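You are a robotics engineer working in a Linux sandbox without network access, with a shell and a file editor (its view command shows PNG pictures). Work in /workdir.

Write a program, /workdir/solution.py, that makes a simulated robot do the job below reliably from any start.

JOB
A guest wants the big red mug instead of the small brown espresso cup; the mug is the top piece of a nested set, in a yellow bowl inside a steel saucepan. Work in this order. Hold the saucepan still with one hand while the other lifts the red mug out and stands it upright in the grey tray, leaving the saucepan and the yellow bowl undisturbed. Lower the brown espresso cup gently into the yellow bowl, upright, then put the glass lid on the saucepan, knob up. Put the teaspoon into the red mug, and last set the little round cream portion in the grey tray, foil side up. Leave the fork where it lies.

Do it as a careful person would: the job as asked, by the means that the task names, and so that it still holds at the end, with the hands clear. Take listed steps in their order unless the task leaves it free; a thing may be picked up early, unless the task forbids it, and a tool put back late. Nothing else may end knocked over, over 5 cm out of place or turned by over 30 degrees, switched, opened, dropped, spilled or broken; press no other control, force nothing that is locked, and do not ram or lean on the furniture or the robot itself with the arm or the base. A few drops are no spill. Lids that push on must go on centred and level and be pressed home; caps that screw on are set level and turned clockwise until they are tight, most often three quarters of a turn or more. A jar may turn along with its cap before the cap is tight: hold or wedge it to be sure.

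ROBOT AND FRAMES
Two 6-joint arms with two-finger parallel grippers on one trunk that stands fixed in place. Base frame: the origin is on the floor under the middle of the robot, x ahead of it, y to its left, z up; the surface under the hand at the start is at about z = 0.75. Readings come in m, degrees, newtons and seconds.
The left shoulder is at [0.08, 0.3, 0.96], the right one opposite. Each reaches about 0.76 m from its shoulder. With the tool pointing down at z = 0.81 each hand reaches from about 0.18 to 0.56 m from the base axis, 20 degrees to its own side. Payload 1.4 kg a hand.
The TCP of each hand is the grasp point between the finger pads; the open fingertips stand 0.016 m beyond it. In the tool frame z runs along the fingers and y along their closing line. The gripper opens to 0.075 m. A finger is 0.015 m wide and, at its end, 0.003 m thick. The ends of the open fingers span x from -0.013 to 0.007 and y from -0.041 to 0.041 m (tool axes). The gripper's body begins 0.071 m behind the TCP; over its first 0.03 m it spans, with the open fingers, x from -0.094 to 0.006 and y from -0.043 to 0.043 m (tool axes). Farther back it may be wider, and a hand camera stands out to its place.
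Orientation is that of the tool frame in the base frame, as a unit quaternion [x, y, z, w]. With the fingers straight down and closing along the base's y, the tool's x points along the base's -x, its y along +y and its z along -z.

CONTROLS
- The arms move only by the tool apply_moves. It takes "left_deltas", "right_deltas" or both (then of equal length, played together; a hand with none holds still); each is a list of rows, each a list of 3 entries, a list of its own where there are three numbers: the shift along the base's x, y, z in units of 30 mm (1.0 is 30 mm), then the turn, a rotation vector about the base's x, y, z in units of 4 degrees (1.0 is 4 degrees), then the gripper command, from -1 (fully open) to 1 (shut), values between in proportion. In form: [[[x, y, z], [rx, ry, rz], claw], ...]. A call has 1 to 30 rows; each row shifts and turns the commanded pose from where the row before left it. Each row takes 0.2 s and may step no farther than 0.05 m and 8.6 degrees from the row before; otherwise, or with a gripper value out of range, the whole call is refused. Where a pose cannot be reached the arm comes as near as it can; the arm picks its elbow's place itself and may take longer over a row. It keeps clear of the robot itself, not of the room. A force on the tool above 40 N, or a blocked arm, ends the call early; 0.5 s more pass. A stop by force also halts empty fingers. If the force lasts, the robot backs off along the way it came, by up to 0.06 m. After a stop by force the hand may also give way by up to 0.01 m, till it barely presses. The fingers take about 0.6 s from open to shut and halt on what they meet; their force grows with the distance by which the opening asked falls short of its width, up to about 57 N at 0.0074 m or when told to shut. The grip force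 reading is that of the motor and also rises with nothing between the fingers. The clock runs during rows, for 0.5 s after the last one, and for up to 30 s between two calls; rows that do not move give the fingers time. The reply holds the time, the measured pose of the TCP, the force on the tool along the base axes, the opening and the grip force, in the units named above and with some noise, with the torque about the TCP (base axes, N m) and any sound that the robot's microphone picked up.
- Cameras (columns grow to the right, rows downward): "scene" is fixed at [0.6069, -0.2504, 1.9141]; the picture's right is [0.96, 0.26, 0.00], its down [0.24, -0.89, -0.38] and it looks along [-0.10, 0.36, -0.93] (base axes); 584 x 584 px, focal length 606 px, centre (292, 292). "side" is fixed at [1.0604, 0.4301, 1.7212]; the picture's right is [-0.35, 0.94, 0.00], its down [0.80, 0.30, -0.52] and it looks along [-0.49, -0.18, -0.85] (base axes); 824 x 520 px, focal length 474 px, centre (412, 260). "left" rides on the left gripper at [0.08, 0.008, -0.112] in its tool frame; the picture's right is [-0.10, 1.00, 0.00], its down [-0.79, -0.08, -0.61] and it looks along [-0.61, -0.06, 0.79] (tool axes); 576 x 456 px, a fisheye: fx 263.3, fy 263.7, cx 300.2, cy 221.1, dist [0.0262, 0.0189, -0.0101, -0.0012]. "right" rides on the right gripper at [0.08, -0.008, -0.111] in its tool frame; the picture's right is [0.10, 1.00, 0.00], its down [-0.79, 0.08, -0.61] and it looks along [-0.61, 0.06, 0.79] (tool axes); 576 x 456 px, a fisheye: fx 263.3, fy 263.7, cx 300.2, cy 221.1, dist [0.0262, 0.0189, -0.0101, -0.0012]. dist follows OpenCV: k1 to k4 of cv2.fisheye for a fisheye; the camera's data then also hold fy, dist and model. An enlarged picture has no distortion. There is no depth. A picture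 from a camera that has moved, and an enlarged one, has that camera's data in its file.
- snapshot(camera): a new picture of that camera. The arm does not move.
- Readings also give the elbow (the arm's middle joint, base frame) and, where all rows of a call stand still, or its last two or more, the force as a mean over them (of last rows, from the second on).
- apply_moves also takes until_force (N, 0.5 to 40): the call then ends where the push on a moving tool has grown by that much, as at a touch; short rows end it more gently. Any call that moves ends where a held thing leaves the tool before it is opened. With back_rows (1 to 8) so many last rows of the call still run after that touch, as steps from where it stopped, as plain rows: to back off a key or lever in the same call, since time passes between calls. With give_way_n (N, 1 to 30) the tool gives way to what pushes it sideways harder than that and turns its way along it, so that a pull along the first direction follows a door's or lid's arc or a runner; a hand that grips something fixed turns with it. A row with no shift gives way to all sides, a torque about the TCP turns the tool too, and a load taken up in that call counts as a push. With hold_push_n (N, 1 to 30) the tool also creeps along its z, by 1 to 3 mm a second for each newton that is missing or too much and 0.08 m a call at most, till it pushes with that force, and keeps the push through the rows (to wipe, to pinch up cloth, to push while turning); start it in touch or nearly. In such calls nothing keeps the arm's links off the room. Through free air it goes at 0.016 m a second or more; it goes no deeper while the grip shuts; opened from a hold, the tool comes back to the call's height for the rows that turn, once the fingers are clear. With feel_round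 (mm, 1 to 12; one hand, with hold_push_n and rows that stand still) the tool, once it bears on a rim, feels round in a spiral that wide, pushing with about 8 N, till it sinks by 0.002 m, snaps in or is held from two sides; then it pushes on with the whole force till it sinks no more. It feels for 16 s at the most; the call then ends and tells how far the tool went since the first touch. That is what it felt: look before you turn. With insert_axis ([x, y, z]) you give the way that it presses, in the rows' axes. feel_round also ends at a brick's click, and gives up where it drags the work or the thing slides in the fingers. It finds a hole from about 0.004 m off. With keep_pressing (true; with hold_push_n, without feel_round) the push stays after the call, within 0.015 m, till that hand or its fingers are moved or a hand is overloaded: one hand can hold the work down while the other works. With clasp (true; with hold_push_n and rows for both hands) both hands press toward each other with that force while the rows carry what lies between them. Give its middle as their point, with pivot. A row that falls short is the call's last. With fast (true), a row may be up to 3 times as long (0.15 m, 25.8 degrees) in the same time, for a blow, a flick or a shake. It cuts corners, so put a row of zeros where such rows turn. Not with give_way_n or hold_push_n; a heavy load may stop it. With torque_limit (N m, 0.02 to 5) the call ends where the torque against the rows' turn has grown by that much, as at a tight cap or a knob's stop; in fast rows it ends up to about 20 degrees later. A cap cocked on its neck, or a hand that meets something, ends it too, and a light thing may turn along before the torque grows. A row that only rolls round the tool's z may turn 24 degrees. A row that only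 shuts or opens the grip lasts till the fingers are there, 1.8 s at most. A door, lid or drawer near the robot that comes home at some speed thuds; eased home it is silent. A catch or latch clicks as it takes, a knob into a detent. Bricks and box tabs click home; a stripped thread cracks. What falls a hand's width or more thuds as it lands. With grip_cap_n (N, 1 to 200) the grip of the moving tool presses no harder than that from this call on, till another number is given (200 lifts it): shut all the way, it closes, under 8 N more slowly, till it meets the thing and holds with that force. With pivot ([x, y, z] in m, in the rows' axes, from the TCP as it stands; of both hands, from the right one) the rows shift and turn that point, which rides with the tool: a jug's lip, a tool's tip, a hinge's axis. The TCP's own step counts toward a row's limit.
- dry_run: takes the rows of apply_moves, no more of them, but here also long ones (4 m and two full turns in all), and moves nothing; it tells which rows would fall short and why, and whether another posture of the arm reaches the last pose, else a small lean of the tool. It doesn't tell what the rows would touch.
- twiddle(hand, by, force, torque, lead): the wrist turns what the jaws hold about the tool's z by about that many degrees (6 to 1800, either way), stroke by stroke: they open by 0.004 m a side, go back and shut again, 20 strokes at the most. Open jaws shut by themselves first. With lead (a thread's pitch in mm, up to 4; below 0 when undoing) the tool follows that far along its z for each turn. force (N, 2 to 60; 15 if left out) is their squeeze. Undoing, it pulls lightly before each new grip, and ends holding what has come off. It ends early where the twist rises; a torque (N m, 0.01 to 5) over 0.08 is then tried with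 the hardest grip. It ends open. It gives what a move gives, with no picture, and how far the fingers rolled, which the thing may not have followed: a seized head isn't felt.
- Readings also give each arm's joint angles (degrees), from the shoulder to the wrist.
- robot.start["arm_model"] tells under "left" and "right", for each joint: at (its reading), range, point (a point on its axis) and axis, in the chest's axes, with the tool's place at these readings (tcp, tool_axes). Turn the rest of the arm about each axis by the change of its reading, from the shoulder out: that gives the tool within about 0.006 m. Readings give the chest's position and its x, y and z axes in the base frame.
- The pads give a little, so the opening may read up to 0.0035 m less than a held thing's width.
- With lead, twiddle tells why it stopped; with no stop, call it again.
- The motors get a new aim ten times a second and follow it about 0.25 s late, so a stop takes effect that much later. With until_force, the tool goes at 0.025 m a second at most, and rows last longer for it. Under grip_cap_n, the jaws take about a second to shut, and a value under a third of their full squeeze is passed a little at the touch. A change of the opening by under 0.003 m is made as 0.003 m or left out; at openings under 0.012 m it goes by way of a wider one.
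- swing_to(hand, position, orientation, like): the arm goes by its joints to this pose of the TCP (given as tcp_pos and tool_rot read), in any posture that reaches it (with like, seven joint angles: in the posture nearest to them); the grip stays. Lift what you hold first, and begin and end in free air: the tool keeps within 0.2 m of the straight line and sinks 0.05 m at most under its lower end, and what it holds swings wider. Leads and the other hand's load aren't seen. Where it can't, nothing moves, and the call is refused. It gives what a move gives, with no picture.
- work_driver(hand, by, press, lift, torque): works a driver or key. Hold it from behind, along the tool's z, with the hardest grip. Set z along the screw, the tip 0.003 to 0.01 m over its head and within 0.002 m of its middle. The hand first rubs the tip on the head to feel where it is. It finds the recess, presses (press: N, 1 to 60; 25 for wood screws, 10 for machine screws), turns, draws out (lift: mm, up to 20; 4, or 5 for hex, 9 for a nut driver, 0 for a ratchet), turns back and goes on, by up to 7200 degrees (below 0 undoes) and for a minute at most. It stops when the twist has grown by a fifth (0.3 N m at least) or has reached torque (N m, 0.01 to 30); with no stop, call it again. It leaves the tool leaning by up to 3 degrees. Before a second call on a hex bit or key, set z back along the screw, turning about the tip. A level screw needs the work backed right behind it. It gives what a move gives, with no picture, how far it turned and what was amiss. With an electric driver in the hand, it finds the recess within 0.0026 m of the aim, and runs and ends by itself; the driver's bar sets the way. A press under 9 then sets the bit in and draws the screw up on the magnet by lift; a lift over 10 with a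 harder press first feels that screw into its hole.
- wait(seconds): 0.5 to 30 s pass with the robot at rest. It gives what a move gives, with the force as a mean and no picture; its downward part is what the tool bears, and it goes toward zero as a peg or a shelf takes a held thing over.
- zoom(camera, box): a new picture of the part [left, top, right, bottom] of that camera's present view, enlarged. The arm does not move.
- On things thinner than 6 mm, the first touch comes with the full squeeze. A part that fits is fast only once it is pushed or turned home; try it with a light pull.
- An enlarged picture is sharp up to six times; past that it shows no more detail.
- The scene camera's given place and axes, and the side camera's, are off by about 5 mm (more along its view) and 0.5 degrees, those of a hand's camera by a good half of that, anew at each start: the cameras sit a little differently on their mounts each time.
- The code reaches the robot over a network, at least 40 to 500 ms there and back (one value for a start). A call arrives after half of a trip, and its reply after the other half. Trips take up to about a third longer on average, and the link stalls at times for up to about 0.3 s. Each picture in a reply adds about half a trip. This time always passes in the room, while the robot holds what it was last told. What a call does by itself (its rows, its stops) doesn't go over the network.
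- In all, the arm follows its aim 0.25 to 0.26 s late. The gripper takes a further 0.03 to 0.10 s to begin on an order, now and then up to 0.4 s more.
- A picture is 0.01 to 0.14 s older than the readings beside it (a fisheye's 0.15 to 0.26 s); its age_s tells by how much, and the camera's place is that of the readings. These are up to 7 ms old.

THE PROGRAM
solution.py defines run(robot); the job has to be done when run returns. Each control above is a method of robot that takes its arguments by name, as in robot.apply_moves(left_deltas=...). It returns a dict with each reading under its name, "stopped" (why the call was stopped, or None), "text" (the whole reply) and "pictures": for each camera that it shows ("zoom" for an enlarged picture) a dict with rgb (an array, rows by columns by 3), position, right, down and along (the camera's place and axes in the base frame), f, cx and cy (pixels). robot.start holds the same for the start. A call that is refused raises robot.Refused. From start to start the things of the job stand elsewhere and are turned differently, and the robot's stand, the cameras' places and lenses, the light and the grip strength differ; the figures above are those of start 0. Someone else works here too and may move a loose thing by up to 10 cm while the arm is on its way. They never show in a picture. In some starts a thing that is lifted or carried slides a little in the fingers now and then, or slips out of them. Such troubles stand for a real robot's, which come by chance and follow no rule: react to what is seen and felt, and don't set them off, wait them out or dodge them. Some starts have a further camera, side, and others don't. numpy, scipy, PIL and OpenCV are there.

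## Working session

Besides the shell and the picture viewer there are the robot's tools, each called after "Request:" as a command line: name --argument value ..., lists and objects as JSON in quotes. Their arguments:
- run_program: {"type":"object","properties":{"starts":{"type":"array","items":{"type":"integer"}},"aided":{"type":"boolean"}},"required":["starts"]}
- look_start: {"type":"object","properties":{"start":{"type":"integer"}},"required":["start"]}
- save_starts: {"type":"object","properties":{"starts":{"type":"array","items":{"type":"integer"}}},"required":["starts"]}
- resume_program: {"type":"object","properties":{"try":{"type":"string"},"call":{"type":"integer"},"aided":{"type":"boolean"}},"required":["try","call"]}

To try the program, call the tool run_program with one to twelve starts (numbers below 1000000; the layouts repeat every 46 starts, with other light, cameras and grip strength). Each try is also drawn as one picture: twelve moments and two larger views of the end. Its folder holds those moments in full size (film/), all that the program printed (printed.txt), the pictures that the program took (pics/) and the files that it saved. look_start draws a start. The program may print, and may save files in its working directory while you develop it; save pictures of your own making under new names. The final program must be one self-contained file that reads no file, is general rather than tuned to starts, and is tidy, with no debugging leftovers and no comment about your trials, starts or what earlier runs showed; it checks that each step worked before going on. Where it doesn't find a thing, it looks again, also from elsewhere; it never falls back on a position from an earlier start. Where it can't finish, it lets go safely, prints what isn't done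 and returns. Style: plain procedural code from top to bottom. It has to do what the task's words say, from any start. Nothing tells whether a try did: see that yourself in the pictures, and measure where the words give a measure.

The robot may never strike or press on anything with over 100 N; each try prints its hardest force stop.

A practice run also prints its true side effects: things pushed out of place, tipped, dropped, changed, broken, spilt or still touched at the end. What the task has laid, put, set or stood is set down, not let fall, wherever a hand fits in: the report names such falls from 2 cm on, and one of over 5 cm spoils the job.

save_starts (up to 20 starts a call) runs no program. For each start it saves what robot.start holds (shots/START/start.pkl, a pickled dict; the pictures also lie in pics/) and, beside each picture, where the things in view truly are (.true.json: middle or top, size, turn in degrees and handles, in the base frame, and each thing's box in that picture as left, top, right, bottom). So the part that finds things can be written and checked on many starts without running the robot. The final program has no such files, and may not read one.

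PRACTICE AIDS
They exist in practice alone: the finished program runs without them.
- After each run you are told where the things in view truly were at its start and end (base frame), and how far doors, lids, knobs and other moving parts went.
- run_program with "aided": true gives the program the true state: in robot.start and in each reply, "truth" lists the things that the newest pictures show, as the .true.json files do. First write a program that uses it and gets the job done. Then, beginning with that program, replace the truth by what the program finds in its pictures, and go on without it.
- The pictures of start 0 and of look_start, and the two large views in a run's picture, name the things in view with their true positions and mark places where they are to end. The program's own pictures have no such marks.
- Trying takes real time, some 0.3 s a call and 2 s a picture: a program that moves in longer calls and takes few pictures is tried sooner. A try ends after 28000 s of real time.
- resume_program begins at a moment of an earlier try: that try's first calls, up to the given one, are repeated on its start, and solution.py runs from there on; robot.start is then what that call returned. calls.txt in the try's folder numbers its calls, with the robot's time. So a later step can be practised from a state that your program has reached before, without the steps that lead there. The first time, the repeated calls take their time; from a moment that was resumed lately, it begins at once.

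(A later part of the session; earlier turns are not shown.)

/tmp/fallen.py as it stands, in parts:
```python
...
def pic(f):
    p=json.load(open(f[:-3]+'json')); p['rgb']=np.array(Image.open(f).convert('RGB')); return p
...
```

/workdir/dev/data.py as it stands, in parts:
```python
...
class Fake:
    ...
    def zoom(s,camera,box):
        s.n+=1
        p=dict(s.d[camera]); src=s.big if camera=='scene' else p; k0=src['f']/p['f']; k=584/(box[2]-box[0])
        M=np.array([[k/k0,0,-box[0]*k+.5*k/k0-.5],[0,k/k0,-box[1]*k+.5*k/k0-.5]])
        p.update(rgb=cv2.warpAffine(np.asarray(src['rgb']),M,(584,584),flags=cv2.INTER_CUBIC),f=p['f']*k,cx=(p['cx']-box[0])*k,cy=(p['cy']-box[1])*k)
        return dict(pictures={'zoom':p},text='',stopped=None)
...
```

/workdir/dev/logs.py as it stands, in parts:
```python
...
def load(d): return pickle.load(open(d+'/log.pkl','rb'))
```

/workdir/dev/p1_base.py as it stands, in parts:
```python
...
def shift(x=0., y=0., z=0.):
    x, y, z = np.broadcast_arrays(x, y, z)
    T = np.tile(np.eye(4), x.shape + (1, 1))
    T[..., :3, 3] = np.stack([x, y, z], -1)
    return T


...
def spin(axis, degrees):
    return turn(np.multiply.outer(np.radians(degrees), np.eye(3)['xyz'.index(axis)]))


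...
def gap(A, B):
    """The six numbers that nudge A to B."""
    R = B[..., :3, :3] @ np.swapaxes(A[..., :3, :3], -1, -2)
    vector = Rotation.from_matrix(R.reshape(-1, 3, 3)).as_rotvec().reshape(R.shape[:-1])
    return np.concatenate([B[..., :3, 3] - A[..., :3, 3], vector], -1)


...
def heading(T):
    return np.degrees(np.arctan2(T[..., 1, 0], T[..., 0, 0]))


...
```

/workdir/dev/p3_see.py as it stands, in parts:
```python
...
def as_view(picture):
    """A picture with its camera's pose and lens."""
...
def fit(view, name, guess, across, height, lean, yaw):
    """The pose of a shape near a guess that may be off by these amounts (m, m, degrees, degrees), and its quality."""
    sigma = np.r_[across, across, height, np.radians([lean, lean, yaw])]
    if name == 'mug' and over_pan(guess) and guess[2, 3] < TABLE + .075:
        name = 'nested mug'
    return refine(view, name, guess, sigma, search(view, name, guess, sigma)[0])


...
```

```bash
cd /workdir; cat dev/p5_grips.py dev/p6_job.py
```

```text
# ---------------------------------------------------------------- grips and goals
# A grip is a tool pose in the thing's frame, a goal a pose of the thing. Each comes with a cost.

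CUP_OUT = .075


def pan_grips():
    """Across the handle's end, leaning back and aside to leave room for the other arm."""
    along, pitch, aside = combos([.225, .21, .195], np.arange(-10, 41, 5), [-24, -12, 0, 12, 24])
    grips = shift(along, 0, .087) @ spin('x', aside) @ pointing(180, pitch)
    return grips, (40 - pitch) / 100 + (.225 - along) * 5 + (aside / 45) ** 2


def mug_grips():
    """Pinches of the wall, away from the handle."""
    around, side, pitch = combos(np.arange(40, 321, 10), [90, -90], np.arange(30, 73, 3))
    grips = spin('z', around) @ shift(.037, 0, .084) @ pointing(side, pitch)
    return grips, ((pitch - 25) / 45) ** 2 + .2 * (np.abs(around - 180) > 120)


def cup_grips():
    """Across the body, with the handle clear of the jaws."""
    askew, flip, pitch = combos(np.arange(-50, 51, 10), [0, 180], np.arange(5, 51, 5))
    return shift(z=.046) @ pointing(askew + flip, pitch), np.abs(pitch - 20) / 100 + (askew / 90) ** 2


def lid_grips():
    """Across the knob; for a lid that is too far for that, with the fingertips only."""
    towards, pitch, short = combos(np.arange(0, 360, 5), np.arange(30, 71, 2), [0, .006, .012, .018, .021])
    grips = shift(z=.052 + short / 4.5) @ pointing(towards, pitch) @ shift(.003, 0, -short)
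    return grips, np.abs(pitch - 40) / 200 + 25 * short + .25 * (short > 0) + (short > .02)


def over_table(tips, height):
    """Tool poses with the fingertips' middle over the given places and their lowest corner at a height."""
    return shift(z=height + .01 * np.abs(tips[:, 2, 0])) @ tips @ shift(.003, 0, -.016)


def spoon_grips():
    """Where the handle arches clear of the table, and rather with the bowl on the camera's side."""
    towards, pitch = combos([0, 180], np.arange(-45, 46, 5))
    return over_table(shift(-.021) @ pointing(towards, pitch), 0.), np.abs(pitch) / 100 + .5 * (towards == 0)


def cream_grips():
    towards, pitch = combos(np.arange(0, 360, 10), np.arange(-50, 51, 5))
    return over_table(pointing(towards, pitch), .006), np.abs(pitch - 10) / 100


GRIPS = dict(pan=pan_grips(), mug=mug_grips(), cup=cup_grips(), lid=lid_grips(), spoon=spoon_grips(), cream=cream_grips())


def free_spots(name, spots, margin):
    space = room(apply(spots, OUTLINE[name]), 0, [name])
    return spots[space > min(margin, space.max() - 1e-6)], np.exp(-space[space > min(margin, space.max() - 1e-6)] / .015)


def table_spots(name):
    x, y, yaw = combos(np.arange(.32, .6, .05), np.arange(-.3, .51, .08), np.arange(0, 360, 20))
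    spots = shift(x, y, TABLE) @ spin('z', yaw)
    return free_spots(name, spots[(apart(spots, THING['tray']) > .16) & (apart(spots, THING['pan']) > .1)], .04)


def tray_spots(name, inset):
    x, y, yaw = combos(np.linspace(-1, 1, 5), np.linspace(-1, 1, 5), np.arange(0, 360, 15))
    return free_spots(name, THING['tray'] @ shift(x * (.098 - inset), y * (.108 - inset), .003) @ spin('z', yaw), .012)


def goals_of(name):
    yaws = spin('z', np.arange(0, 360, 10))
    if name == 'mug':    # rather within easy reach of the hand that will bring the spoon
        spots, cost = tray_spots('mug', .065)
        nearer = arm_base('left' if THING['spoon'][1, 3] > 0 else 'right')
        return spots, cost + 5 * np.maximum(0, length(spots[:, :2, 3] - nearer[:2]) - .55)
    if name == 'cup':    # at the bowl's lowest place, with the handle on the low side, so that the bowl does not roll
        lean = bowl_lean()
        spots = shift(*CUP_OUT * lean) @ THING['pan'] @ yaws @ shift(z=NESTED['cup'])
        return spots, (length(lean) - spots[:, :3, 0] @ lean) ** 2 * 6
    if name == 'lid':
        return THING['pan'] @ yaws @ shift(z=NESTED['lid']), np.zeros(len(yaws))
    if name == 'cream':    # rather not in the mug's shade
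        spots, cost = tray_spots('cream', .04)
        return spots, cost + 5 * np.maximum(0, .11 - apart(spots, THING['mug']))
    towards, lean, roll, short = combos(np.arange(0, 360, 15), [0, 10, 20], np.arange(0, 360, 30), [0, .006, .012])
    axis = THING['mug'] @ shift(z=.052) @ spin('z', towards) @ spin('y', 90 + lean)
    return axis @ shift(-.018 - short) @ spin('x', roll) @ shift(z=-.005), (20 - lean) / 200 + 15 * short


def stops(name, goals):
    """Places on the table where a thing can be set down to be taken again, with a grip that suits its goals."""
    spots, cost = table_spots(name)
    onward = []
    for hand in SIDE:
        grips, grip_cost = shortlist(hand, name, *goals, False)
        onward.append((merit(hand, spots[:, None] @ grips, JAWS[name], [name]) - grip_cost).max(1))
    return spots, cost - np.max(onward, 0) + apart(spots, THING[name])


# ---------------------------------------------------------------- taking and setting down

SQUEEZE = {'pan': 25, 'mug': 200, 'cup': 25, 'lid': 200, 'spoon': 200, 'cream': 6}    # N; 200 is the full grip
HELD = {'pan': (.012, .032), 'mug': (.002, .018), 'cup': (.052, .068), 'lid': (.036, .045), 'spoon': (.004, .018),
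        'cream': (.025, .045)}    # opening while the thing is held
APPROACH = {'mug': [(.035, .025), (.012, .014)], 'spoon': [(.035, .025), (.012, .018)]}    # back and up, at each look
WEIGHT = {'mug': 3., 'cup': 1., 'lid': 3., 'spoon': .2, 'cream': .1}


def holding(hand, name):
    return HELD[name][0] < opening(hand) < HELD[name][1]


def best_grip(hand, name, grips, cost, width):
    value = pick_merit(hand, name, grips, width) - cost
    dbg('grip', hand, name, 'value %.2f' % value.max(), np.degrees(inverse(hand, as_read(hand, THING[name] @ grips[value.argmax()]))[0]).round())  # DBG
    if value.max() < -5:
        raise Trouble('the %s hand has no way to the %s' % (hand, name))
    return THING[name] @ grips[value.argmax()]


def feel_for_table(hand, name, target):
    """Set the fingertips on the table beside a flat thing. The first touch tells the height, a new look the place."""
    touch_down(hand, shift(z=.016) @ target)
    HAND[hand]['offset'][2] += target[2, 3] - tool(hand)[2, 3]
    drive(hand, line(tool(hand), shift(z=.01) @ tool(hand), .005))
    locate(hand, glance(hand), name, .008, height_known=True)
    glide(hand, shift(z=.008) @ target, .006, .0015)
    touch_down(hand, shift(z=.002) @ target)


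def reach_for(hand, name, grips, cost, width):
    """Bring the fingers, opened to width, to the best of the grips, looking again at each stage of the way."""
    first = best_grip(hand, name, grips, cost, width)
    set_jaws(hand, OPEN)
    travel(hand, within_reach(hand, backed(first, .07, .045)))
    picture = glance(hand)
    if HAND[hand]['gauged'] < .75:
        gauge_mount(hand, picture)
    locate(hand, picture, name, .014)
    set_jaws(hand, width)
    change = length(gap(first, THING[name] @ grips)[:, 3:])
    target = best_grip(hand, name, grips, cost + .4 * change + 9 * (change > .7), width)
    if length(gap(first, target)[3:]) > .1:
        glide(hand, backed(target, .06, .03))
        locate(hand, glance(hand), name, .007)
    for back, up in APPROACH.get(name, [(.035, .025), (.012, .014), (0, 0)]):
        glide(hand, backed(target, back, up), .008)
        if locate(hand, glance(hand), name, .004) > .012:
            raise Trouble('the %s has moved' % name)
    if name == 'spoon':
        feel_for_table(hand, name, target)
    else:
        settle(hand, target, .0015)


def take(hand, name, grips, cost):
    reach_for(hand, name, grips, cost, JAWS[name])
    if name == 'pan':    # meet the handle slowly, or the mug rocks
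        set_jaws(hand, 0, 5)
    by_the_tips = name == 'lid' and apart(tool(hand), THING['lid']) > .007    # shutting fully could squirt the knob away
    set_jaws(hand, .033 if by_the_tips else 0, SQUEEZE[name])
    if not holding(hand, name):
        raise Trouble('the %s is not between the fingers' % name)
    HAND[hand].update(holds=name, grip=np.linalg.inv(THING[name]) @ tool(hand))


def lift(hand):
    """Take up the weight, go straight up, and then level the thing on the way out."""
    name, start = HAND[hand]['holds'], tool(hand)
    drive(hand, line(start, shift(z=.012) @ start, .004), load=WEIGHT[name])
    drive(hand, line(tool(hand), shift(z=.04) @ start, .006))
    if name == 'mug':
        upright = gap(THING[name], levelled(THING[name]))
        inward = arm_base(hand)[:2] - start[:2, 3]
        drive(hand, line(tool(hand), nudge(start, np.r_[.045 * inward, .1, upright[3:]]), .008))
    if not holding(hand, name):
        raise Trouble('the %s has slipped out' % name)
    check_hold(hand, glance(hand))


def touch_down(hand, target):
    """Lower the hand, then let the arm bear less and less of its load until it sinks no more."""
    drive(hand, line(tool(hand), target, .004), free=False)
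    q = inverse(hand, as_read(hand, target))[0]
    unit = sag(hand, q, 1.) / (forward(hand, q) - forward(hand, q + sag(hand, q, 1.)))[2, 3]
    behind = 0.
    for depth in np.arange(.004, .05, .004):
        q = inverse(hand, as_read(hand, shift(z=behind - depth) @ target))[0]
        aim = corrected(hand, forward(hand, q + unit * behind))
        drive(hand, aim[None], free=False)
        behind = max(0., tool(hand)[2, 3] - aim[2, 3])
        if behind > (.005 + .0012 * HAND[hand]['load'] if HAND[hand]['holds'] else .008):
            dbg('touched', 'early %.1f' % ((tool(hand) - target)[2, 3] * 1e3), NOW[hand + '_ft_force'])  # DBG
            return
    raise Trouble('the %s hand finds nothing under it' % hand)


def let_go(hand):
    h = HAND[hand]
    name = h['holds']
    if name != 'pan':
        THING[name] = carried(hand)
        h.update(way=np.zeros(6), bias=h['bias'] * (h['load'] < 2), load=0.)
        drive(hand, tool(hand)[None], free=False)
    set_jaws(hand, RELEASE[name])
    h.update(holds=None, grip=None)
    drive(hand, line(tool(hand), backed(tool(hand), .012, .014), .005))
    drive(hand, line(tool(hand), backed(tool(hand), .03, .04), .012))


def seat_lid(hand, goal):
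    """Set the lid down, and lift and shift it until the scene camera shows it centred."""
    h = HAND[hand]
    for _ in range(4):
        bias = h['bias'].copy()
        touch_down(hand, goal @ h['grip'])
        h['offset'][2] += goal[2, 3] - carried(hand)[2, 3]
        from_above(hand, .003)
        dbg('lid off', np.round(gap(goal, carried(hand))[:3] * 1e3, 1))  # DBG
        dbg_true('lid', 'pan')  # DBG
        if apart(goal, carried(hand)) < .004:
            return
        h['bias'] = bias
        glide(hand, shift(z=.02) @ goal @ h['grip'], .005, .0015)
    touch_down(hand, goal @ h['grip'])


def put(hand, goals, cost, mark):
    """Carry what the hand holds to the best of the goals and set it down, guided by the sight of mark."""
    h = HAND[hand]
    name = h['holds']
    value = place_merit(hand, name, goals @ h['grip']) - cost
    goal = goals[value.argmax()]
    dbg('put', name, 'value %.2f' % value.max(), goal[:3, 3], np.degrees(inverse(hand, goal @ h['grip'])[0]).round())  # DBG
    if value.max() < -5:
        raise Trouble('no place for the %s is within reach' % name)
    for stage, height in enumerate(DESCENT[name] if mark else [.05]):
        hover = shift(z=height) @ goal @ h['grip']
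        if stage:
            glide(hand, hover, .008)
        else:
            travel(hand, lookout(hand, hover, mark) if mark == 'mug' else hover)
        picture = glance(hand)
        if mark != 'mug' or height > .05:    # lower down, the mug hides the spoon
            check_hold(hand, picture)
        if mark and (not stage or in_sight(hand, tool(hand), mark) > (.5 if mark == 'mug' else .15)):
            locate(hand, picture, mark, .005 if stage else .014)
        if mark == 'mug' and not stage:
            travel(hand, shift(z=height) @ goal @ h['grip'], margin=.02)
    if name in ('mug', 'lid'):
        from_above(hand, .006)
    dbg('tilts', name, 'true', _TILT.get(name), 'believed %.0f' % tilt(carried(hand)))  # DBG
    glide(hand, shift(z=.02 if name == 'lid' else .012) @ goal @ h['grip'], .006, .0015)
    if mark == 'mug':
        drive(hand, line(tool(hand), goal @ h['grip'], .004), free=False)
    elif mark and name == 'lid':
        seat_lid(hand, goal)
    else:
        touch_down(hand, goal @ h['grip'])
    let_go(hand)


def draw_near(hand):
    """Slide what the fingertips hold over the table toward the arm."""
    inward = (arm_base(hand) - tool(hand)[:3, 3]) * [1, 1, 0]
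    drive(hand, line(tool(hand), shift(*.065 * inward / length(inward)) @ tool(hand), .005), free=False)
    let_go(hand)


# ---------------------------------------------------------------- the job

STEPS = {'mug': 'stand the red mug in the tray', 'cup': 'lower the espresso cup into the yellow bowl',
         'lid': 'put the lid on the saucepan', 'spoon': 'put the teaspoon into the mug',
         'cream': 'set the cream portion in the tray'}
TRIES = 8    # for each step
MARKS = {'mug': 'tray', 'cup': 'pan', 'lid': 'pan', 'spoon': 'mug', 'cream': 'tray'}


def holder(name):
    return next((hand for hand in SIDE if HAND[hand]['holds'] == name), None)


def survey():
    """Take the arms out of the way and look for everything that can be seen. What isn't found is forgotten."""
    for hand in SIDE:
        if HAND[hand]['holds'] != 'pan' and not attempt(park, hand):
            attempt(recover, hand)
    THING.pop('leaning spoon', None)
    for name in TOPS:
        if holder(name) or hidden(name):
            continue
        if name == 'spoon' and spoon_in_mug():
            THING['leaning spoon'] = THING['mug']
        elif not attempt(find, name):
            THING.pop(name, None)
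            if name in ('pan', 'tray'):
                return


def in_place(name):
    if not {name, MARKS[name]} <= set(THING) or holder(name):
        return False
    if name == 'lid':
        return apart(THING['lid'], THING['pan']) < .006 and tilt(THING['lid']) < 3.5
    if name == 'spoon':
        return tilt(THING['spoon']) > 40
    return in_pan(name) if name == 'cup' else in_tray(THING[name], .02)


def hold_pan():
    """Take the pan's handle with the hand that is farther from the tray, and keep that wrist to its own side."""
    hand = max(SIDE, key=lambda hand: apart(shift(*arm_base(hand)), THING['tray']))
    grips, cost = GRIPS['pan']
    wrists = THING['pan'] @ grips @ shift(z=-.17)
    take(hand, 'pan', grips, cost - 4 * SIDE[hand] * wrists[:, 1, 3])
    find('mug')    # it settles when the pan is touched


def work_on(name):
    """Do the step for one thing, or what has to come before it."""
    if not {name, MARKS[name], 'pan', 'tray'} <= set(THING):
        raise Trouble('not all that the step needs has been found')
    if name == 'spoon':
        EMPTY['mouth'] = mug_mouth()
    goals, hand = goals_of(name), holder(name)
    if not hand:
        if name == 'mug' and in_pan('mug') and not holder('pan'):
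            hold_pan()
        free = [hand for hand in SIDE if not HAND[hand]['holds']]
        value, hand, grips, cost = choose(name, *goals, free)
        if value < (.4 if name == 'spoon' else -5):
            value, hand, grips, cost = choose(name, *stops(name, goals), free)
        take(hand, name, grips, cost)
        if name == 'lid' and apart(tool(hand), THING['lid']) > .007 and apart(tool(hand), shift(*arm_base(hand))) > .68:
            return draw_near(hand)
        lift(hand)
    if place_merit(hand, name, goals[0] @ HAND[hand]['grip']).max() > 0:
        put(hand, *goals, MARKS[name])
    else:
        put(hand, *stops(name, goals), None)
    if holder('pan'):
        let_go(holder('pan'))


def recover(hand):
    """After trouble: open fingers that have lost their hold, get up and away, and forget the last corrections."""
    h = HAND[hand]
    call('wait', seconds=.5)
    if h['holds'] and not holding(hand, h['holds']):
        THING[h['holds']] = carried(hand)
        h.update(holds=None, grip=None)
    if h['holds'] == 'pan':
        return
    h['load'] = WEIGHT.get(h['holds'], 0.)
    if not h['holds'] and h['claw'] > .9:
        set_jaws(hand, min(OPEN, opening(hand) + .025))
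    if clearance(hand, tool(hand)[None])[0] < .04:
        drive(hand, line(tool(hand), backed(tool(hand), .02, .04), .008), free=False)
    h.update(offset=np.zeros(3), twist=np.eye(4))


def attempt(action, *arguments):
    """Whether an action went through without trouble."""
    try:
        action(*arguments)
    except (Trouble, ROBOT.Refused) as trouble:
        print('Trouble:', trouble)
        dbg('TROUBLE', trouble)  # DBG
        return False
    return True


def empty(hand):
    """Set down whatever the hand still holds on a free part of the table, and take the arm away."""
    name = HAND[hand]['holds']
    if name and name != 'pan':
        attempt(put, hand, *table_spots(name), None)
    if HAND[hand]['holds']:
        let_go(hand)
    park(hand)


def run(robot):
    global ROBOT
    ROBOT = robot
    NOW.update(robot.start)
    for hand in SIDE:
        wake(hand)
        gauge_mount(hand, robot.start['pictures'][hand])
    tries = dict.fromkeys(STEPS, 0)
    while True:
        survey()
        dbg_true(*TOPS, 'bowl')  # DBG
        dbg_end()  # DBG
        to_do = [name for name in STEPS if not in_place(name)]
        if not to_do or tries[to_do[0]] == TRIES:
            break
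        tries[to_do[0]] += 1
        dbg('=====', to_do[0])  # DBG
        if not attempt(work_on, to_do[0]):
            for hand in SIDE:
                attempt(recover, hand)
    for hand in SIDE:
        attempt(empty, hand)
    for name in to_do:
        print('Not done:', STEPS[name])
```

```bash
cd /workdir; cat dev/dbg.py dev/env.py dev/data.py dev/build.py dev/ed.py; cat /tmp/t6.py; nproc
```

```text
import pickle as _pickle, time as _time
np.set_printoptions(precision=3, suppress=True, linewidth=200)
_LOG = []
_N = [0]
_TRUTH = {}
_NAMES = {'saucepan': 'pan', 'red mug': 'mug', 'yellow bowl': 'bowl', 'spoon tray': 'tray', 'espresso cup': 'cup',
          'saucepan lid': 'lid', 'teaspoon': 'spoon', 'cream portion': 'cream', 'fork': 'fork'}
def dbg(*a):
    with open('dbg.txt', 'a') as f: print('[%d %.0fs]' % (_N[0], NOW.get('time', 0)), *a, file=f)
def dbg_truth(reply):
    for t in reply.get('truth', []):
        n = _NAMES[t['name']]
        off = {'pan': (-.083, -.0485), 'mug': (-.0195, -.0475), 'cup': (-.013, -.03)}.get(n, (0, -t['size'][2] / 2))
        T = shift(*t['centre']) @ spin('z', t['yaw'])
        if n == 'mug' and t['tilt'] == 7: T = T @ spin('y', t['tilt'])
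        _TILT[n] = t['tilt']
        _TRUTH[n] = T @ shift(off[0], 0, off[1])
def dbg_call(control, arguments, reply):
    _N[0] += 1
    dbg_truth(reply)
    extra = [l for l in reply['text'].split('\n') if l and not l.startswith(('left_', 'right_', 'chest', 'time', 'stops so far', 'truth')) and 'allow a turn' not in l]
    if control == 'apply_moves' and (extra or reply['stopped']): dbg('!!', reply['stopped'], [e[:250] for e in extra])
def dbg_drive(hand, n, miss, free):
    h = HAND[hand]; T = reading(hand); q = inverse(hand, T)[0]
    dq = np.degrees(inverse(hand, h['aim'])[0] - q)
    _LOG.append(dict(kind='drive', hand=hand, n=n, miss=miss, free=free, q=q, dq=dq, way=h['way'].copy(), load=h['load'], holds=h['holds'], F=NOW[hand + '_ft_force']))
    if VERBOSE: dbg(' drive', hand[0], n, 'at', np.round(tool(hand)[:3, 3], 4), 'miss', np.round(miss[:3] * 1e3, 1), np.round(np.degrees(miss[3:]), 1), 'bias', np.round(h['bias'][:3] * 1e3), 'elb %.0f' % np.degrees(q[2]), 'F', NOW[hand + '_ft_force'], '' if free else 'contact')
def dbg_keep(kind, **k):
    import copy
    _LOG.append(dict(kind=kind, call=_N[0], truth=copy.deepcopy(_TRUTH), THING=copy.deepcopy(THING), HAND=copy.deepcopy(HAND), NOW={a: b for a, b in NOW.items() if a.startswith(('left_', 'right_'))}, **copy.deepcopy(k)))
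def dbg_end():
    dbg_sheet()
    _pickle.dump(_LOG, open('log.pkl', 'wb'))
VERBOSE = True
_FIT = {}
def dbg_fit(view, name, px, seen, good, miss):
    _FIT.update(view=view, name=name, px=px, seen=seen, good=good, miss=miss)
def dbg_draw(label='', crop=True, size=400):
    f = _FIT; im = np.clip(f['view']['rgb'][..., ::-1], 0, 255).astype(np.uint8)
    im = np.where(f['view']['seen'][..., None] > 0, im, im // 2 + np.uint8([50, 0, 0]))
    px = np.clip(f['px'], 0, im.shape[1::-1]); lo, hi = px.min(0), px.max(0); c = (lo + hi) / 2; r = max((hi - lo).max() / 2 + 25, 70) if crop else 290
    k = size / (2 * r); M = np.array([[k, 0, size / 2 - k * c[0]], [0, k, size / 2 - k * c[1]]])
    im = cv2.warpAffine(im, M, (size, size), flags=cv2.INTER_CUBIC)
    for p, s, g in zip(f['px'] * k + M[:, 2], f['seen'], f['good']):
        if np.abs(p).max() < 2000: cv2.circle(im, (int(p[0] * 16), int(p[1] * 16)), 14, (0, 255, 0) if g > .5 else (255, 0, 255) if s else (255, 200, 0), -1, cv2.LINE_AA, 4)
    cv2.putText(im, label, (3, size - 6), 0, .45, (0, 0, 0), 3); cv2.putText(im, label, (3, size - 6), 0, .45, (255, 255, 255), 1)
    return im
_SP = []
def dbg_spot(s): _SP.append(float(s))

_IMS = []
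def dbg_look(hand, name, picture, guess, found, quality, doubt):
    g = gap(guess, found); h = HAND.get(hand, dict(offset=(found - _TRUTH.get(name, found))[:3, 3]))
    dbg('LOOK' if doubt > 0 else 'HOLD', hand[0], name, 'doubt %.3f q %.2f' % (abs(doubt), quality), np.round(g[:3] * 1e3, 1), np.round(np.degrees(g[3:]), 1), 'offset', np.round(h['offset'] * 1e3), '#%d' % len(_IMS))
    _IMS.append(dbg_draw('%d %s %s %.2f' % (len(_IMS), hand[0], name, quality), size=260))
    dbg_keep('look', hand=hand, name=name, pic=picture, guess=guess, found=found, quality=quality, doubt=doubt)
def dbg_sheet():
    ims = list(_IMS)
    if not ims: return
    while len(ims) % 6: ims.append(0 * ims[0])
    cv2.imwrite('fits.jpg', np.vstack([np.hstack(ims[i:i + 6]) for i in range(0, len(ims), 6)]))
_SHOWN = {}
def dbg_true(*names):
    o = ''
    for n in names:
        if n in _TRUTH and (n not in _SHOWN or np.abs(_SHOWN[n] - _TRUTH[n])[:, 3].max() > .0015):
            if n in _SHOWN: o += ' | %s %s y%.0f t%s' % (n, np.round(_TRUTH[n][:3, 3], 4), heading(_TRUTH[n]), _TILT.get(n))
            _SHOWN[n] = _TRUTH[n].copy()
    if o: dbg('truth', o)
_TILT = {}
def dbg_vary():
    global CUP_OUT
    CUP_OUT = [.06, .08, .095][int(abs(NOW['left_tcp_pos'][0] + NOW['right_tcp_pos'][1] * 2) * 1e4) % 3]
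    dbg('vary', CUP_OUT)
import sys,time,glob,json,pickle
sys.path.insert(0,'/workdir/dev')
import os
exec(''.join(open('/workdir/dev/'+f).read() for f in('p1_base.py','dbg.py','p2_move.py','p3_see.py','p3b_find.py','p4_plan.py','p5_grips.py') if os.path.exists('/workdir/dev/'+f)))
def dbg(*a): pass
from logs import load
def sheet(ims,out,cols):
    while len(ims)%cols: ims.append(0*ims[0])
    cv2.imwrite(out,np.vstack([np.hstack(ims[i:i+cols]) for i in range(0,len(ims),cols)]))
def restore(e):
    NOW.update(e['NOW']);HAND.clear();HAND.update(e['HAND']);THING.clear();THING.update(e['THING'])
def zoom_at(d,k):
    from PIL import Image
    calls=[l for l in open('/workdir/runs/%s/calls.txt'%d) if 'zoom' in l]; idx={int(l.split()[0]):j for j,l in enumerate(calls)}
    f=sorted(glob.glob('/workdir/runs/%s/pics/*zoom.png'%d))[idx[k]]
    p=json.load(open(f[:-3]+'json')); p['rgb']=np.array(Image.open(f).convert('RGB')); return p
def mosaic(d):
    H,W=d['scene']['rgb'].shape[:2]
    p=dict(d['scene']); k=W/(W//3)
    big=cv2.resize(np.asarray(p['rgb']),None,fx=k,fy=k,interpolation=cv2.INTER_CUBIC)
    for box,t in d['tiles']:
        x,y=int(round(box[0]*k)),int(round(box[1]*k)); t=np.asarray(t['rgb'])
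        h,w=big[y:y+H,x:x+W].shape[:2]; big[y:y+h,x:x+w]=t[:h,:w]
    p.update(rgb=big,f=p['f']*k,cx=p['cx']*k,cy=p['cy']*k)
    return p
DATA=sorted(glob.glob('/workdir/runs/01[89]_*/data.pkl'))
class Fake:
    def __init__(s,d):
        s.d=d; s.start=dict(d['NOW0'],pictures=d['start']); s.big=mosaic(d); s.n=0
    def snapshot(s,camera): s.n+=1; return dict(pictures={camera:s.d[camera]},text='',stopped=None)
    def zoom(s,camera,box):
        s.n+=1
        p=dict(s.d[camera]); src=s.big if camera=='scene' else p; k0=src['f']/p['f']; k=584/(box[2]-box[0])
        M=np.array([[k/k0,0,-box[0]*k+.5*k/k0-.5],[0,k/k0,-box[1]*k+.5*k/k0-.5]])
        p.update(rgb=cv2.warpAffine(np.asarray(src['rgb']),M,(584,584),flags=cv2.INTER_CUBIC),f=p['f']*k,cx=(p['cx']-box[0])*k,cy=(p['cy']-box[1])*k)
        return dict(pictures={'zoom':p},text='',stopped=None)
def use(f):
    global ROBOT
    d=pickle.load(open(f,'rb')); ROBOT=Fake(d); NOW.update(d['NOW']); HAND.update(d['HAND']); THING.clear(); _TRUTH.clear(); _TRUTH.update(d['truth']); _LOG.clear(); _IMS.clear()
    return d
import sys,re
final='final' in sys.argv
parts=[a for a in sys.argv[1:] if a.endswith('.py')] or ['p3_see.py','p3b_find.py','p4_plan.py','p5_grips.py','p6_job.py']
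s=''.join(open('/workdir/dev/'+f).read() for f in ['p1_base.py']+([] if final else ['dbg.py'])+['p2_move.py']+parts)
if final: s=''.join(l for l in s.splitlines(True) if '# DBG' not in l)
open('/workdir/solution.py','w').write(s); compile(s,'solution.py','exec'); print(len(s.splitlines()),'lines')
def sub(f,a,b):
    s=open('/workdir/dev/'+f).read(); assert s.count(a)==1,(f,a,s.count(a)); open('/workdir/dev/'+f,'w').write(s.replace(a,b))
def fun(f,name,new):
    import re
    s=open('/workdir/dev/'+f).read(); a=s.index('def %s('%name); m=re.search(r'\n\n\n(?=\S)',s[a:]); b=a+m.end() if m else len(s)
    open('/workdir/dev/'+f,'w').write(s[:a]+(new.strip('\n')+('\n\n\n' if m else '\n') if new else '')+s[b:])
exec(open('/workdir/dev/env.py').read()); exec(open('/workdir/dev/data.py').read()); exec(open('/workdir/dev/p6_job.py').read())
for f in DATA[int(sys.argv[1])::3]:
    d=use(f); RISE.clear(); o='%d:'%(int(f.split('start')[1][:3])%46)
    for n in TOPS:
        _LOG.clear()
        try: find(n); e=apart(THING[n],d['truth'][n])*1e3
        except Trouble: e=-1
        if n in('cup','cream') or len(_LOG)>2 or not 0<e<22: o+=' %s %s e%.0f'%(n,','.join('%.0f'%(100*x['quality']) for x in _LOG),e)
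    # false positives
    for n in('cup','cream'):
        v=fixed_view('scene',glance('scene')); hide(v,THING[n],BULK[n]*1.3); _LOG.clear(); keep=THING.pop(n)
        for g in spot(v,n,.002): examine('scene',n,g)
        THING[n]=keep; o+=' F%.0f'%(100*max(x['quality'] for x in _LOG))
    print(o,end='; ',flush=True)
2
```

```bash
cd /workdir; ls runs | tail -30; ls runs/030_start102 runs/030_start102/pics | head -40; head -40 runs/030_start102/dbg.txt
```

```text
028_start41
028_start43
028_start44
028_start45
028_start49
028_start69
028_start82
028_start88
029_start1001
029_start1005
029_start1009
029_start1013
029_start1017
029_start1021
029_start1025
029_start1029
029_start1033
029_start1037
029_start1041
029_start1045
030_start101
030_start102
030_start103
030_start1037
030_start104
030_start105
030_start106
030_start107
030_start12
030_start33
runs/030_start102:
calls.txt
dbg.txt
film
film.png
fits.jpg
log.pkl
pics
printed.txt
solution.py

runs/030_start102/pics:
000_left.json
000_left.png
000_right.json
000_right.png
000_scene.json
000_scene.png
000_side.json
000_side.png
007_scene.json
007_scene.png
008_zoom.json
008_zoom.png
009_zoom.json
009_zoom.png
010_scene.json
010_scene.png
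011_zoom.json
011_zoom.png
012_scene.json
012_scene.png
013_zoom.json
013_zoom.png
014_scene.json
014_scene.png
015_zoom.json
015_zoom.png
016_scene.json
016_scene.png
[0 0s] mount left [ 1.1 -1.8 -1.5] 0.7133315744107139
[0 0s] mount right [-7.2  1.8  0.2] 0.698829268861987
[0 0s] travel left height 0.887 0.980 space 0.050 1
[2 8s]  drive l 31 at [0.091 0.659 0.979] miss [-0.9  0.6  1. ] [ 0.5 -0.1  0. ] bias [0. 0. 0.] elb 91 F [1.2, 4.0, 1.6] 
[2 8s] travel right height 0.886 0.980 space 0.050 1
[4 15s]  drive r 31 at [ 0.092 -0.66   0.98 ] miss [-1.8 -0.2 -0.2] [-0.1  0.  -0.3] bias [0. 0. 0.] elb 91 F [0.9, -1.6, 0.8] 
[6 15s] LOOK S pan doubt 0.008 q 0.81 [-0.8 -1.5  0. ] [0.  0.  0.2] offset [11.  6. -1.] #0
[7 15s] LOOK S pan doubt 0.008 q 0.82 [ 0. -0.  0.] [-0. -0.  0.] offset [13.  8. -1.] #1
[9 15s] LOOK S mug doubt 0.008 q 0.89 [ 9.2 -0.4  0. ] [-6.4 -4.6 93.1] offset [12.  7. -0.] #2
[11 15s] LOOK S tray doubt 0.008 q 0.95 [-1.9  0.5  0. ] [-0.2 -0.2 -0.6] offset [15.  4.  0.] #3
[13 15s] LOOK S lid doubt 0.008 q 0.70 [-0.4  0.9  0. ] [-0.1 -0.3  0. ] offset [14. 11.  0.] #4
[15 15s] LOOK S cup doubt 0.008 q 0.94 [-1.4 -1.4  0. ] [ 0.1 -0.2  0. ] offset [9. 9. 0.] #5
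[17 15s] LOOK S cream doubt 0.008 q 0.95 [ 0.2 -0.6  0. ] [-0.  0.  0.] offset [12.  4.  0.] #6
[19 15s] LOOK S spoon doubt 0.008 q 0.78 [ 0.6 -0.1  0. ] [ 0.1 -0.  -1. ] offset [12.  9. -1.] #7
[19 15s] ===== mug
[19 15s] grip left pan value 2.31 [ 15.  49.  55.  72.  37. 104.]
[20 28s] jaws left 0.075 0.075 0.0
[20 28s] travel left height 0.979 0.938 space 0.047 1
[22 37s]  drive l 39 at [0.537 0.404 0.94 ] miss [-0.1 -1.9 -1.4] [-0.8  0.5 -0.3] bias [-1.  1.  1.] elb 35 F [-0.4, 0.1, 0.5] 
[23 37s] mount left [-0.8 -2.5 -1. ] 0.721293002612083
[23 37s] LOOK l pan doubt 0.014 q 0.59 [ 3.2 -6.6 -0.6] [ 2.4 -6.5  1.1] offset [0. 0. 0.] #8
[24 39s] jaws left 0.05 0.05 0.3
[24 39s] grip left pan value 2.41 [ 14.  48.  56.  77.  38. 103.]
[25 40s]  drive l 5 at [0.561 0.406 0.911] miss [-12.2  -5.1   1.6] [-1.   3.1  0.1] bias [-1. -1. -0.] elb 34 F [-8.1, -4.0, -2.4] 
[26 42s]  drive l 5 at [0.563 0.404 0.913] miss [-14.   -2.9  -0.2] [-1.1  3.1  0.1] bias [-13.  -6.   1.] elb 33 F [5.4, 3.0, -0.5] 
[26 42s] TROUBLE the left hand does not get where it is sent
[28 44s] travel left height 0.922 0.980 space 0.048 1
[30 52s]  drive l 37 at [0.078 0.654 0.981] miss [12.1  6.2 -0.8] [ 1.6 -3.8  0.5] bias [-13.  -6.   1.] elb 91 F [1.2, 2.8, 1.4] 
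[31 52s] LOOK S pan doubt 0.008 q 0.84 [ 0.  -0.1  0. ] [-0.  -0.   0.5] offset [13.  8. -1.] #9
[32 52s] LOOK S mug doubt 0.008 q 0.90 [-0.  0.  0.] [ 10.5  -1.5 -85.8] offset [12.  7. -0.] #10
[33 52s] LOOK S tray doubt 0.008 q 0.95 [0. 0. 0.] [-0.2 -0.3 -0. ] offset [15.  4.  0.] #11
[34 52s] LOOK S lid doubt 0.008 q 0.70 [-0.  0.  0.] [-0.1 -0.3  0. ] offset [14. 11.  0.] #12
[35 52s] LOOK S cup doubt 0.008 q 0.97 [-0.  0.  0.] [ 0.1 -0.2  0. ] offset [9. 9. 0.] #13
[36 52s] LOOK S cream doubt 0.008 q 0.95 [ 0. -0.  0.] [-0.  0.  0.] offset [12.  4.  0.] #14
[37 52s] LOOK S spoon doubt 0.008 q 0.77 [-0.  0.  0.] [ 0.1 -0.  -0.1] offset [12.  9. -1.] #15
[37 52s] ===== mug
[37 52s] grip left pan value 2.32 [ 15.  49.  56.  71.  37. 104.]
[38 58s] jaws left 0.075 0.075 0.1
[38 58s] travel left height 0.980 0.938 space 0.047 1
[40 67s]  drive l 39 at [0.533 0.4   0.938] miss [1.  1.3 0.5] [-0.3  0.3 -0.6] bias [-1. -0.  0.] elb 39 F [-7.9, -3.4, -2.2] 
```

View /tmp/pick.jpg

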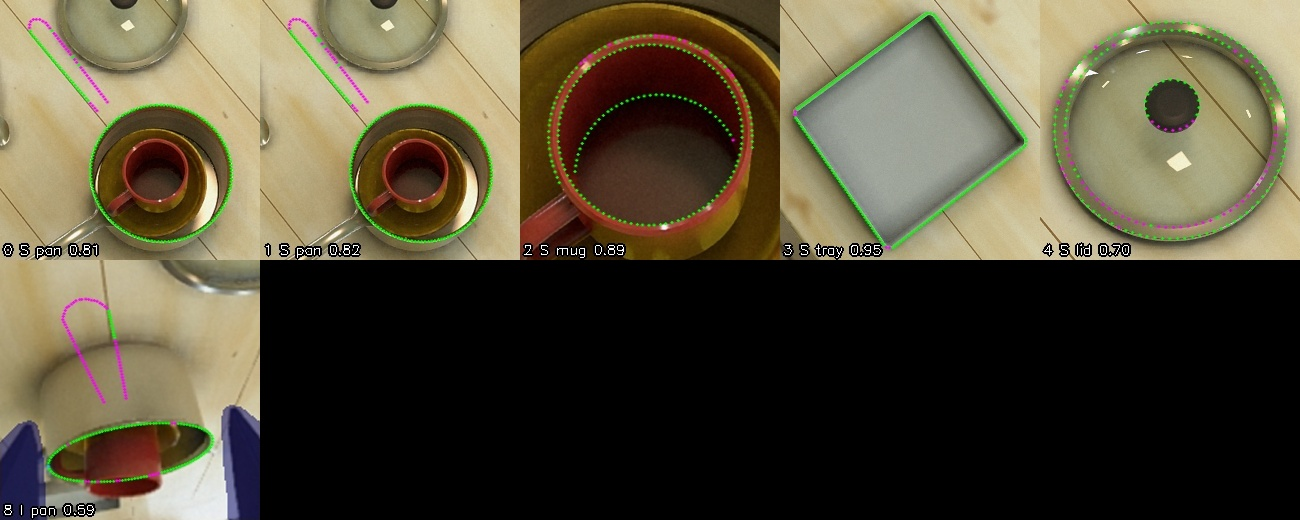

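```bash
cd /workdir; ls shots | wc -l; ls shots | tr '\n' ' '; ls shots/0 shots/0/pics; head -c 900 shots/0/pics/*scene.true.json; echo; cat /tmp/fallen.py | head -20; ls runs | cut -c1-3 | uniq -c | tr '\n' ' '; head -12 runs/030_start102/calls.txt | cut -c1-200
```

```text
60
0 1 10 11 12 13 14 15 16 17 18 19 2 20 21 22 23 24 25 26 27 28 29 3 30 31 32 33 34 35 36 37 38 39 4 40 41 42 43 44 45 46 47 48 49 5 50 51 52 53 54 55 56 57 58 59 6 7 8 9 shots/0:
pics
start.pkl

shots/0/pics:
000_left.json
000_left.png
000_left.true.json
000_right.json
000_right.png
000_right.true.json
000_scene.json
000_scene.png
000_scene.true.json
000_side.json
000_side.png
000_side.true.json
{"time_s": 0.0, "things": [{"name": "saucepan", "centre": [0.467, 0.13, 0.799], "size": [0.344, 0.178, 0.097], "yaw": 180.0, "tilt": 0, "foot_top_z": [0.75, 0.847], "handles": [[0.357, 0.13, 0.835]], "box": [185, 270, 363, 369]}, {"name": "red mug", "centre": [0.526, 0.13, 0.823], "size": [0.117, 0.078, 0.095], "yaw": -180.0, "tilt": 7, "foot_top_z": [0.768, 0.877], "handles": [[0.475, 0.13, 0.823]], "box": [274, 286, 334, 342]}, {"name": "spoon tray", "centre": [0.478, -0.097, 0.764], "size": [0.204, 0.225, 0.028], "yaw": -98.0, "tilt": 0, "foot_top_z": [0.75, 0.778], "box": [169, 356, 322, 504]}, {"name": "yellow bowl", "centre": [0.544, 0.13, 0.785], "size": [0.14, 0.136, 0.061], "yaw": -180.0, "tilt": 12, "foot_top_z": [0.741, 0.83], "box": [274, 284, 346, 352]}, {"name": "espresso cup", "centre": [0.487, 0.373, 0.78], "size": [0.088, 0.062, 0.06], "yaw": 75.0, "tilt": 0, "foot_top_z
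exec(open('/workdir/dev/env.py').read()); exec(open('/workdir/dev/p6_job.py').read())
from PIL import Image
def pic(f):
    p=json.load(open(f[:-3]+'json')); p['rgb']=np.array(Image.open(f).convert('RGB')); return p
def zooms_after_slip(d):
    fs=sorted(glob.glob('/workdir/runs/%s/pics/*.png'%d))
    # first run of >=3 zooms after the first right-hand picture
    k=[i for i,f in enumerate(fs) if f.endswith('right.png') and not f.endswith('000_right.png')][0]
    z=[f for f in fs[k:] if f.endswith('zoom.png')]
    return z
CASES={'022_start36':(.55,.13),'024_start33':(.5,.18),'026_start12':(.55,.13),'027_start34':(.55,.13),'028_start41':(.6,.13),'028_start69':(.55,.13),'029_start1017':(.55,.18),'029_start1037':(.55,.13)}
      1 004       1 005       1 006       1 007       1 008       1 009       3 010       2 011       6 012       1 013       1 014       1 015       2 016       2 017      12 018      12 019       2 020       4 021       8 022       4 023       8 024       2 025      12 026      12 027      12 028      12 029      10 030 1 7.1 s apply_moves
2 7.8 s apply_moves
3 14.4 s apply_moves
4 15.2 s apply_moves
5 15.2 s snapshot
6 16.5 s zoom
7 17.1 s zoom
8 17.8 s snapshot
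9 18.5 s zoom
10 19.3 s snapshot
11 20.2 s zoom
12 20.6 s snapshot
```

```bash
cd /workdir; cat > /tmp/t30.py <<'E'
exec(open('/tmp/fallen.py').read())
def truth(n):
    t=[t for t in json.load(open('/workdir/shots/%d/pics/000_scene.true.json'%(n%46)))['things'] if t['name']=='saucepan'][0]
    return shift(*t['centre'])@spin('z',t['yaw'])@shift(-.083,0,-.0485)
out=[]
for d in sorted(glob.glob('/workdir/runs/0[23]*')):
    n=int(d.split('start')[1]); z=sorted(glob.glob(d+'/pics/*zoom.png'))
    if not z: continue
    v=as_view(pic(z[0])); T=truth(n)
    found,q=fit(v,'pan',T,.012,.015,.5,4)
    out.append((d,z[0],found,q))
    print(d[-14:],'%.2f'%q,'yaw %.0f'%heading(T),np.round(gap(T,found)[:3]*1e3),end=' | ')
pickle.dump(out,open('/tmp/pans.pkl','wb'))
E
python3 /tmp/t30.py
```

```text
uns/020_start1 0.98 yaw 180 [ 7. -8. -2.] | uns/020_start2 0.99 yaw 180 [  1.  -2. -13.] | ns/021_start10 0.98 yaw 180 [12.  9.  2.] | ns/021_start19 1.00 yaw 180 [14. -6. -7.] | ns/021_start25 0.99 yaw 180 [ 4. -3. 10.] | uns/021_start5 0.99 yaw 180 [6. 7. 0.] | ns/022_start10 0.98 yaw 180 [12.  9.  2.] | ns/022_start22 0.97 yaw 180 [  0.  -6. -17.] | ns/022_start25 0.99 yaw 180 [ 4. -3. 10.] | ns/022_start28 0.97 yaw 180 [ -5.   1. -10.] | ns/022_start33 0.98 yaw 180 [-8. -2. -7.] | ns/022_start36 0.96 yaw 180 [ -2.   7. -12.] | uns/022_start4 0.99 yaw 180 [ 5. -8. -2.] | ns/022_start42 0.98 yaw 180 [ -0. -12.   7.] | uns/023_start1 0.98 yaw 180 [ 7. -8. -2.] | ns/023_start22 0.97 yaw 180 [  0.  -6. -17.] | uns/023_start4 0.99 yaw 180 [ 5. -8. -2.] | ns/023_start42 0.98 yaw 180 [ -0. -12.   7.] | uns/024_start1 0.98 yaw 180 [ 7. -8. -2.] | ns/024_start10 0.98 yaw 180 [12.  9.  2.] | ns/024_start22 0.97 yaw 180 [  0.  -6. -17.] | ns/024_start28 0.97 yaw 180 [ -5.   1. -10.] | uns/024_start3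 0.96 yaw 180 [-10.  -3.  -3.] | ns/024_start33 0.98 yaw 180 [-8. -2. -7.] | ns/024_start36 0.96 yaw 180 [ -2.   7. -12.] | uns/024_start4 0.99 yaw 180 [ 5. -8. -2.] | uns/025_start6 0.98 yaw 180 [ 1.  8. -8.] | uns/025_start7 1.00 yaw 180 [ 1.  1. -2.] | ns/026_start11 0.99 yaw 180 [-7. -1. -8.] | ns/026_start12 0.97 yaw 180 [-4. -4. -5.] | ns/026_start13 0.99 yaw 180 [-4. -1. -2.] | ns/026_start14 0.96 yaw 180 [ 1. -3. -2.] | ns/026_start15 0.95 yaw 180 [ 13.  -2. -15.] | ns/026_start16 0.96 yaw 180 [-8.  8. -6.] | ns/026_start18 0.96 yaw 180 [ 3. -7.  5.] | ns/026_start21 0.98 yaw 180 [  8.   4. -13.] | ns/026_start52 0.94 yaw 180 [-8. -4. -1.] | ns/026_start53 0.99 yaw 180 [-7. -4. -9.] | ns/026_start71 0.99 yaw 180 [ 1. -5. -3.] | uns/026_start9 0.96 yaw 180 [-7. 10.  2.] | ns/027_start23 0.96 yaw 180 [ 9.  0. -6.] | ns/027_start24 0.99 yaw 180 [  4. -11. -14.] | ns/027_start27 0.97 yaw 180 [-9. -8.  1.] | ns/027_start29 0.99 yaw 180 [ -7.  -1. -10.] | ns/027_start30 1.00 yaw 180 [14.  3.  3.] | ns/027_start31 0.99 yaw 180 [ -5.   7. -11.] | ns/027_start32 0.98 yaw 180 [ -2. -11.   1.] | ns/027_start34 0.95 yaw 180 [-4. -2. -4.] | ns/027_start35 0.92 yaw 180 [ -4. -10.  -5.] | ns/027_start37 0.99 yaw 180 [-10.  -1.   8.] | ns/027_start38 0.98 yaw 180 [7. 2. 0.] | ns/027_start39 0.99 yaw 180 [5. 9. 6.] | s/028_start117 0.99 yaw 180 [-12.   1.  -6.] | ns/028_start34 0.95 yaw 180 [-4. -2. -4.] | ns/028_start38 0.98 yaw 180 [7. 2. 0.] | ns/028_start40 0.97 yaw 180 [ -7.  -9. -12.] | ns/028_start41 0.93 yaw 180 [-3.  1. -2.] | ns/028_start43 0.99 yaw 180 [ 9. -3. -6.] | ns/028_start44 0.97 yaw 180 [ -7.  -1. -19.] | ns/028_start45 0.98 yaw 180 [-10.   9.   1.] | ns/028_start49 0.99 yaw 180 [ 6. 11.  2.] | ns/028_start69 0.99 yaw 180 [-2.  1. 11.] | ns/028_start82 0.99 yaw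 180 [ 4. -1. -3.] | ns/028_start88 0.98 yaw 180 [ 3.  9. -2.] | /029_start1001 0.99 yaw 180 [-9.  8. -6.] | /029_start1005 0.95 yaw 180 [ 4.  0. -5.] | /029_start1009 0.98 yaw 180 [-1. -3.  7.] | /029_start1013 0.98 yaw 180 [ 1. -3. -3.] | /029_start1017 0.99 yaw 180 [-1.  1.  1.] | /029_start1021 0.99 yaw 180 [ 4. -1. -0.] | /029_start1025 0.94 yaw 180 [ 4. -0. -5.] | /029_start1029 0.99 yaw 180 [-10.   4.   8.] | /029_start1033 0.96 yaw 180 [ 7. -4.  0.] | /029_start1037 0.99 yaw 180 [-0. -5. -1.] | /029_start1041 0.97 yaw 180 [1. 6. 2.] | /029_start1045 0.98 yaw 180 [  5. -10.   7.] | s/030_start101 0.96 yaw 180 [ 1.  1. -4.] | s/030_start102 0.95 yaw 180 [13.  8. -9.] | s/030_start103 0.94 yaw 180 [ 9. -1. -3.] | /030_start1037 0.99 yaw 180 [-0. -5. -1.] | s/030_start104 0.99 yaw 180 [  8. -17.   4.] | s/030_start105 0.98 yaw 180 [ 3. -6.  6.] | s/030_start106 0.97 yaw 180 [ 7. -4.  4.] | s/030_start107 0.99 yaw 180 [-4. -7.  1.] | ns/030_start12 0.97 yaw 180 [-4. -4. -5.] | ns/030_start33 0.98 yaw 180 [-8. -2. -7.] | 
```

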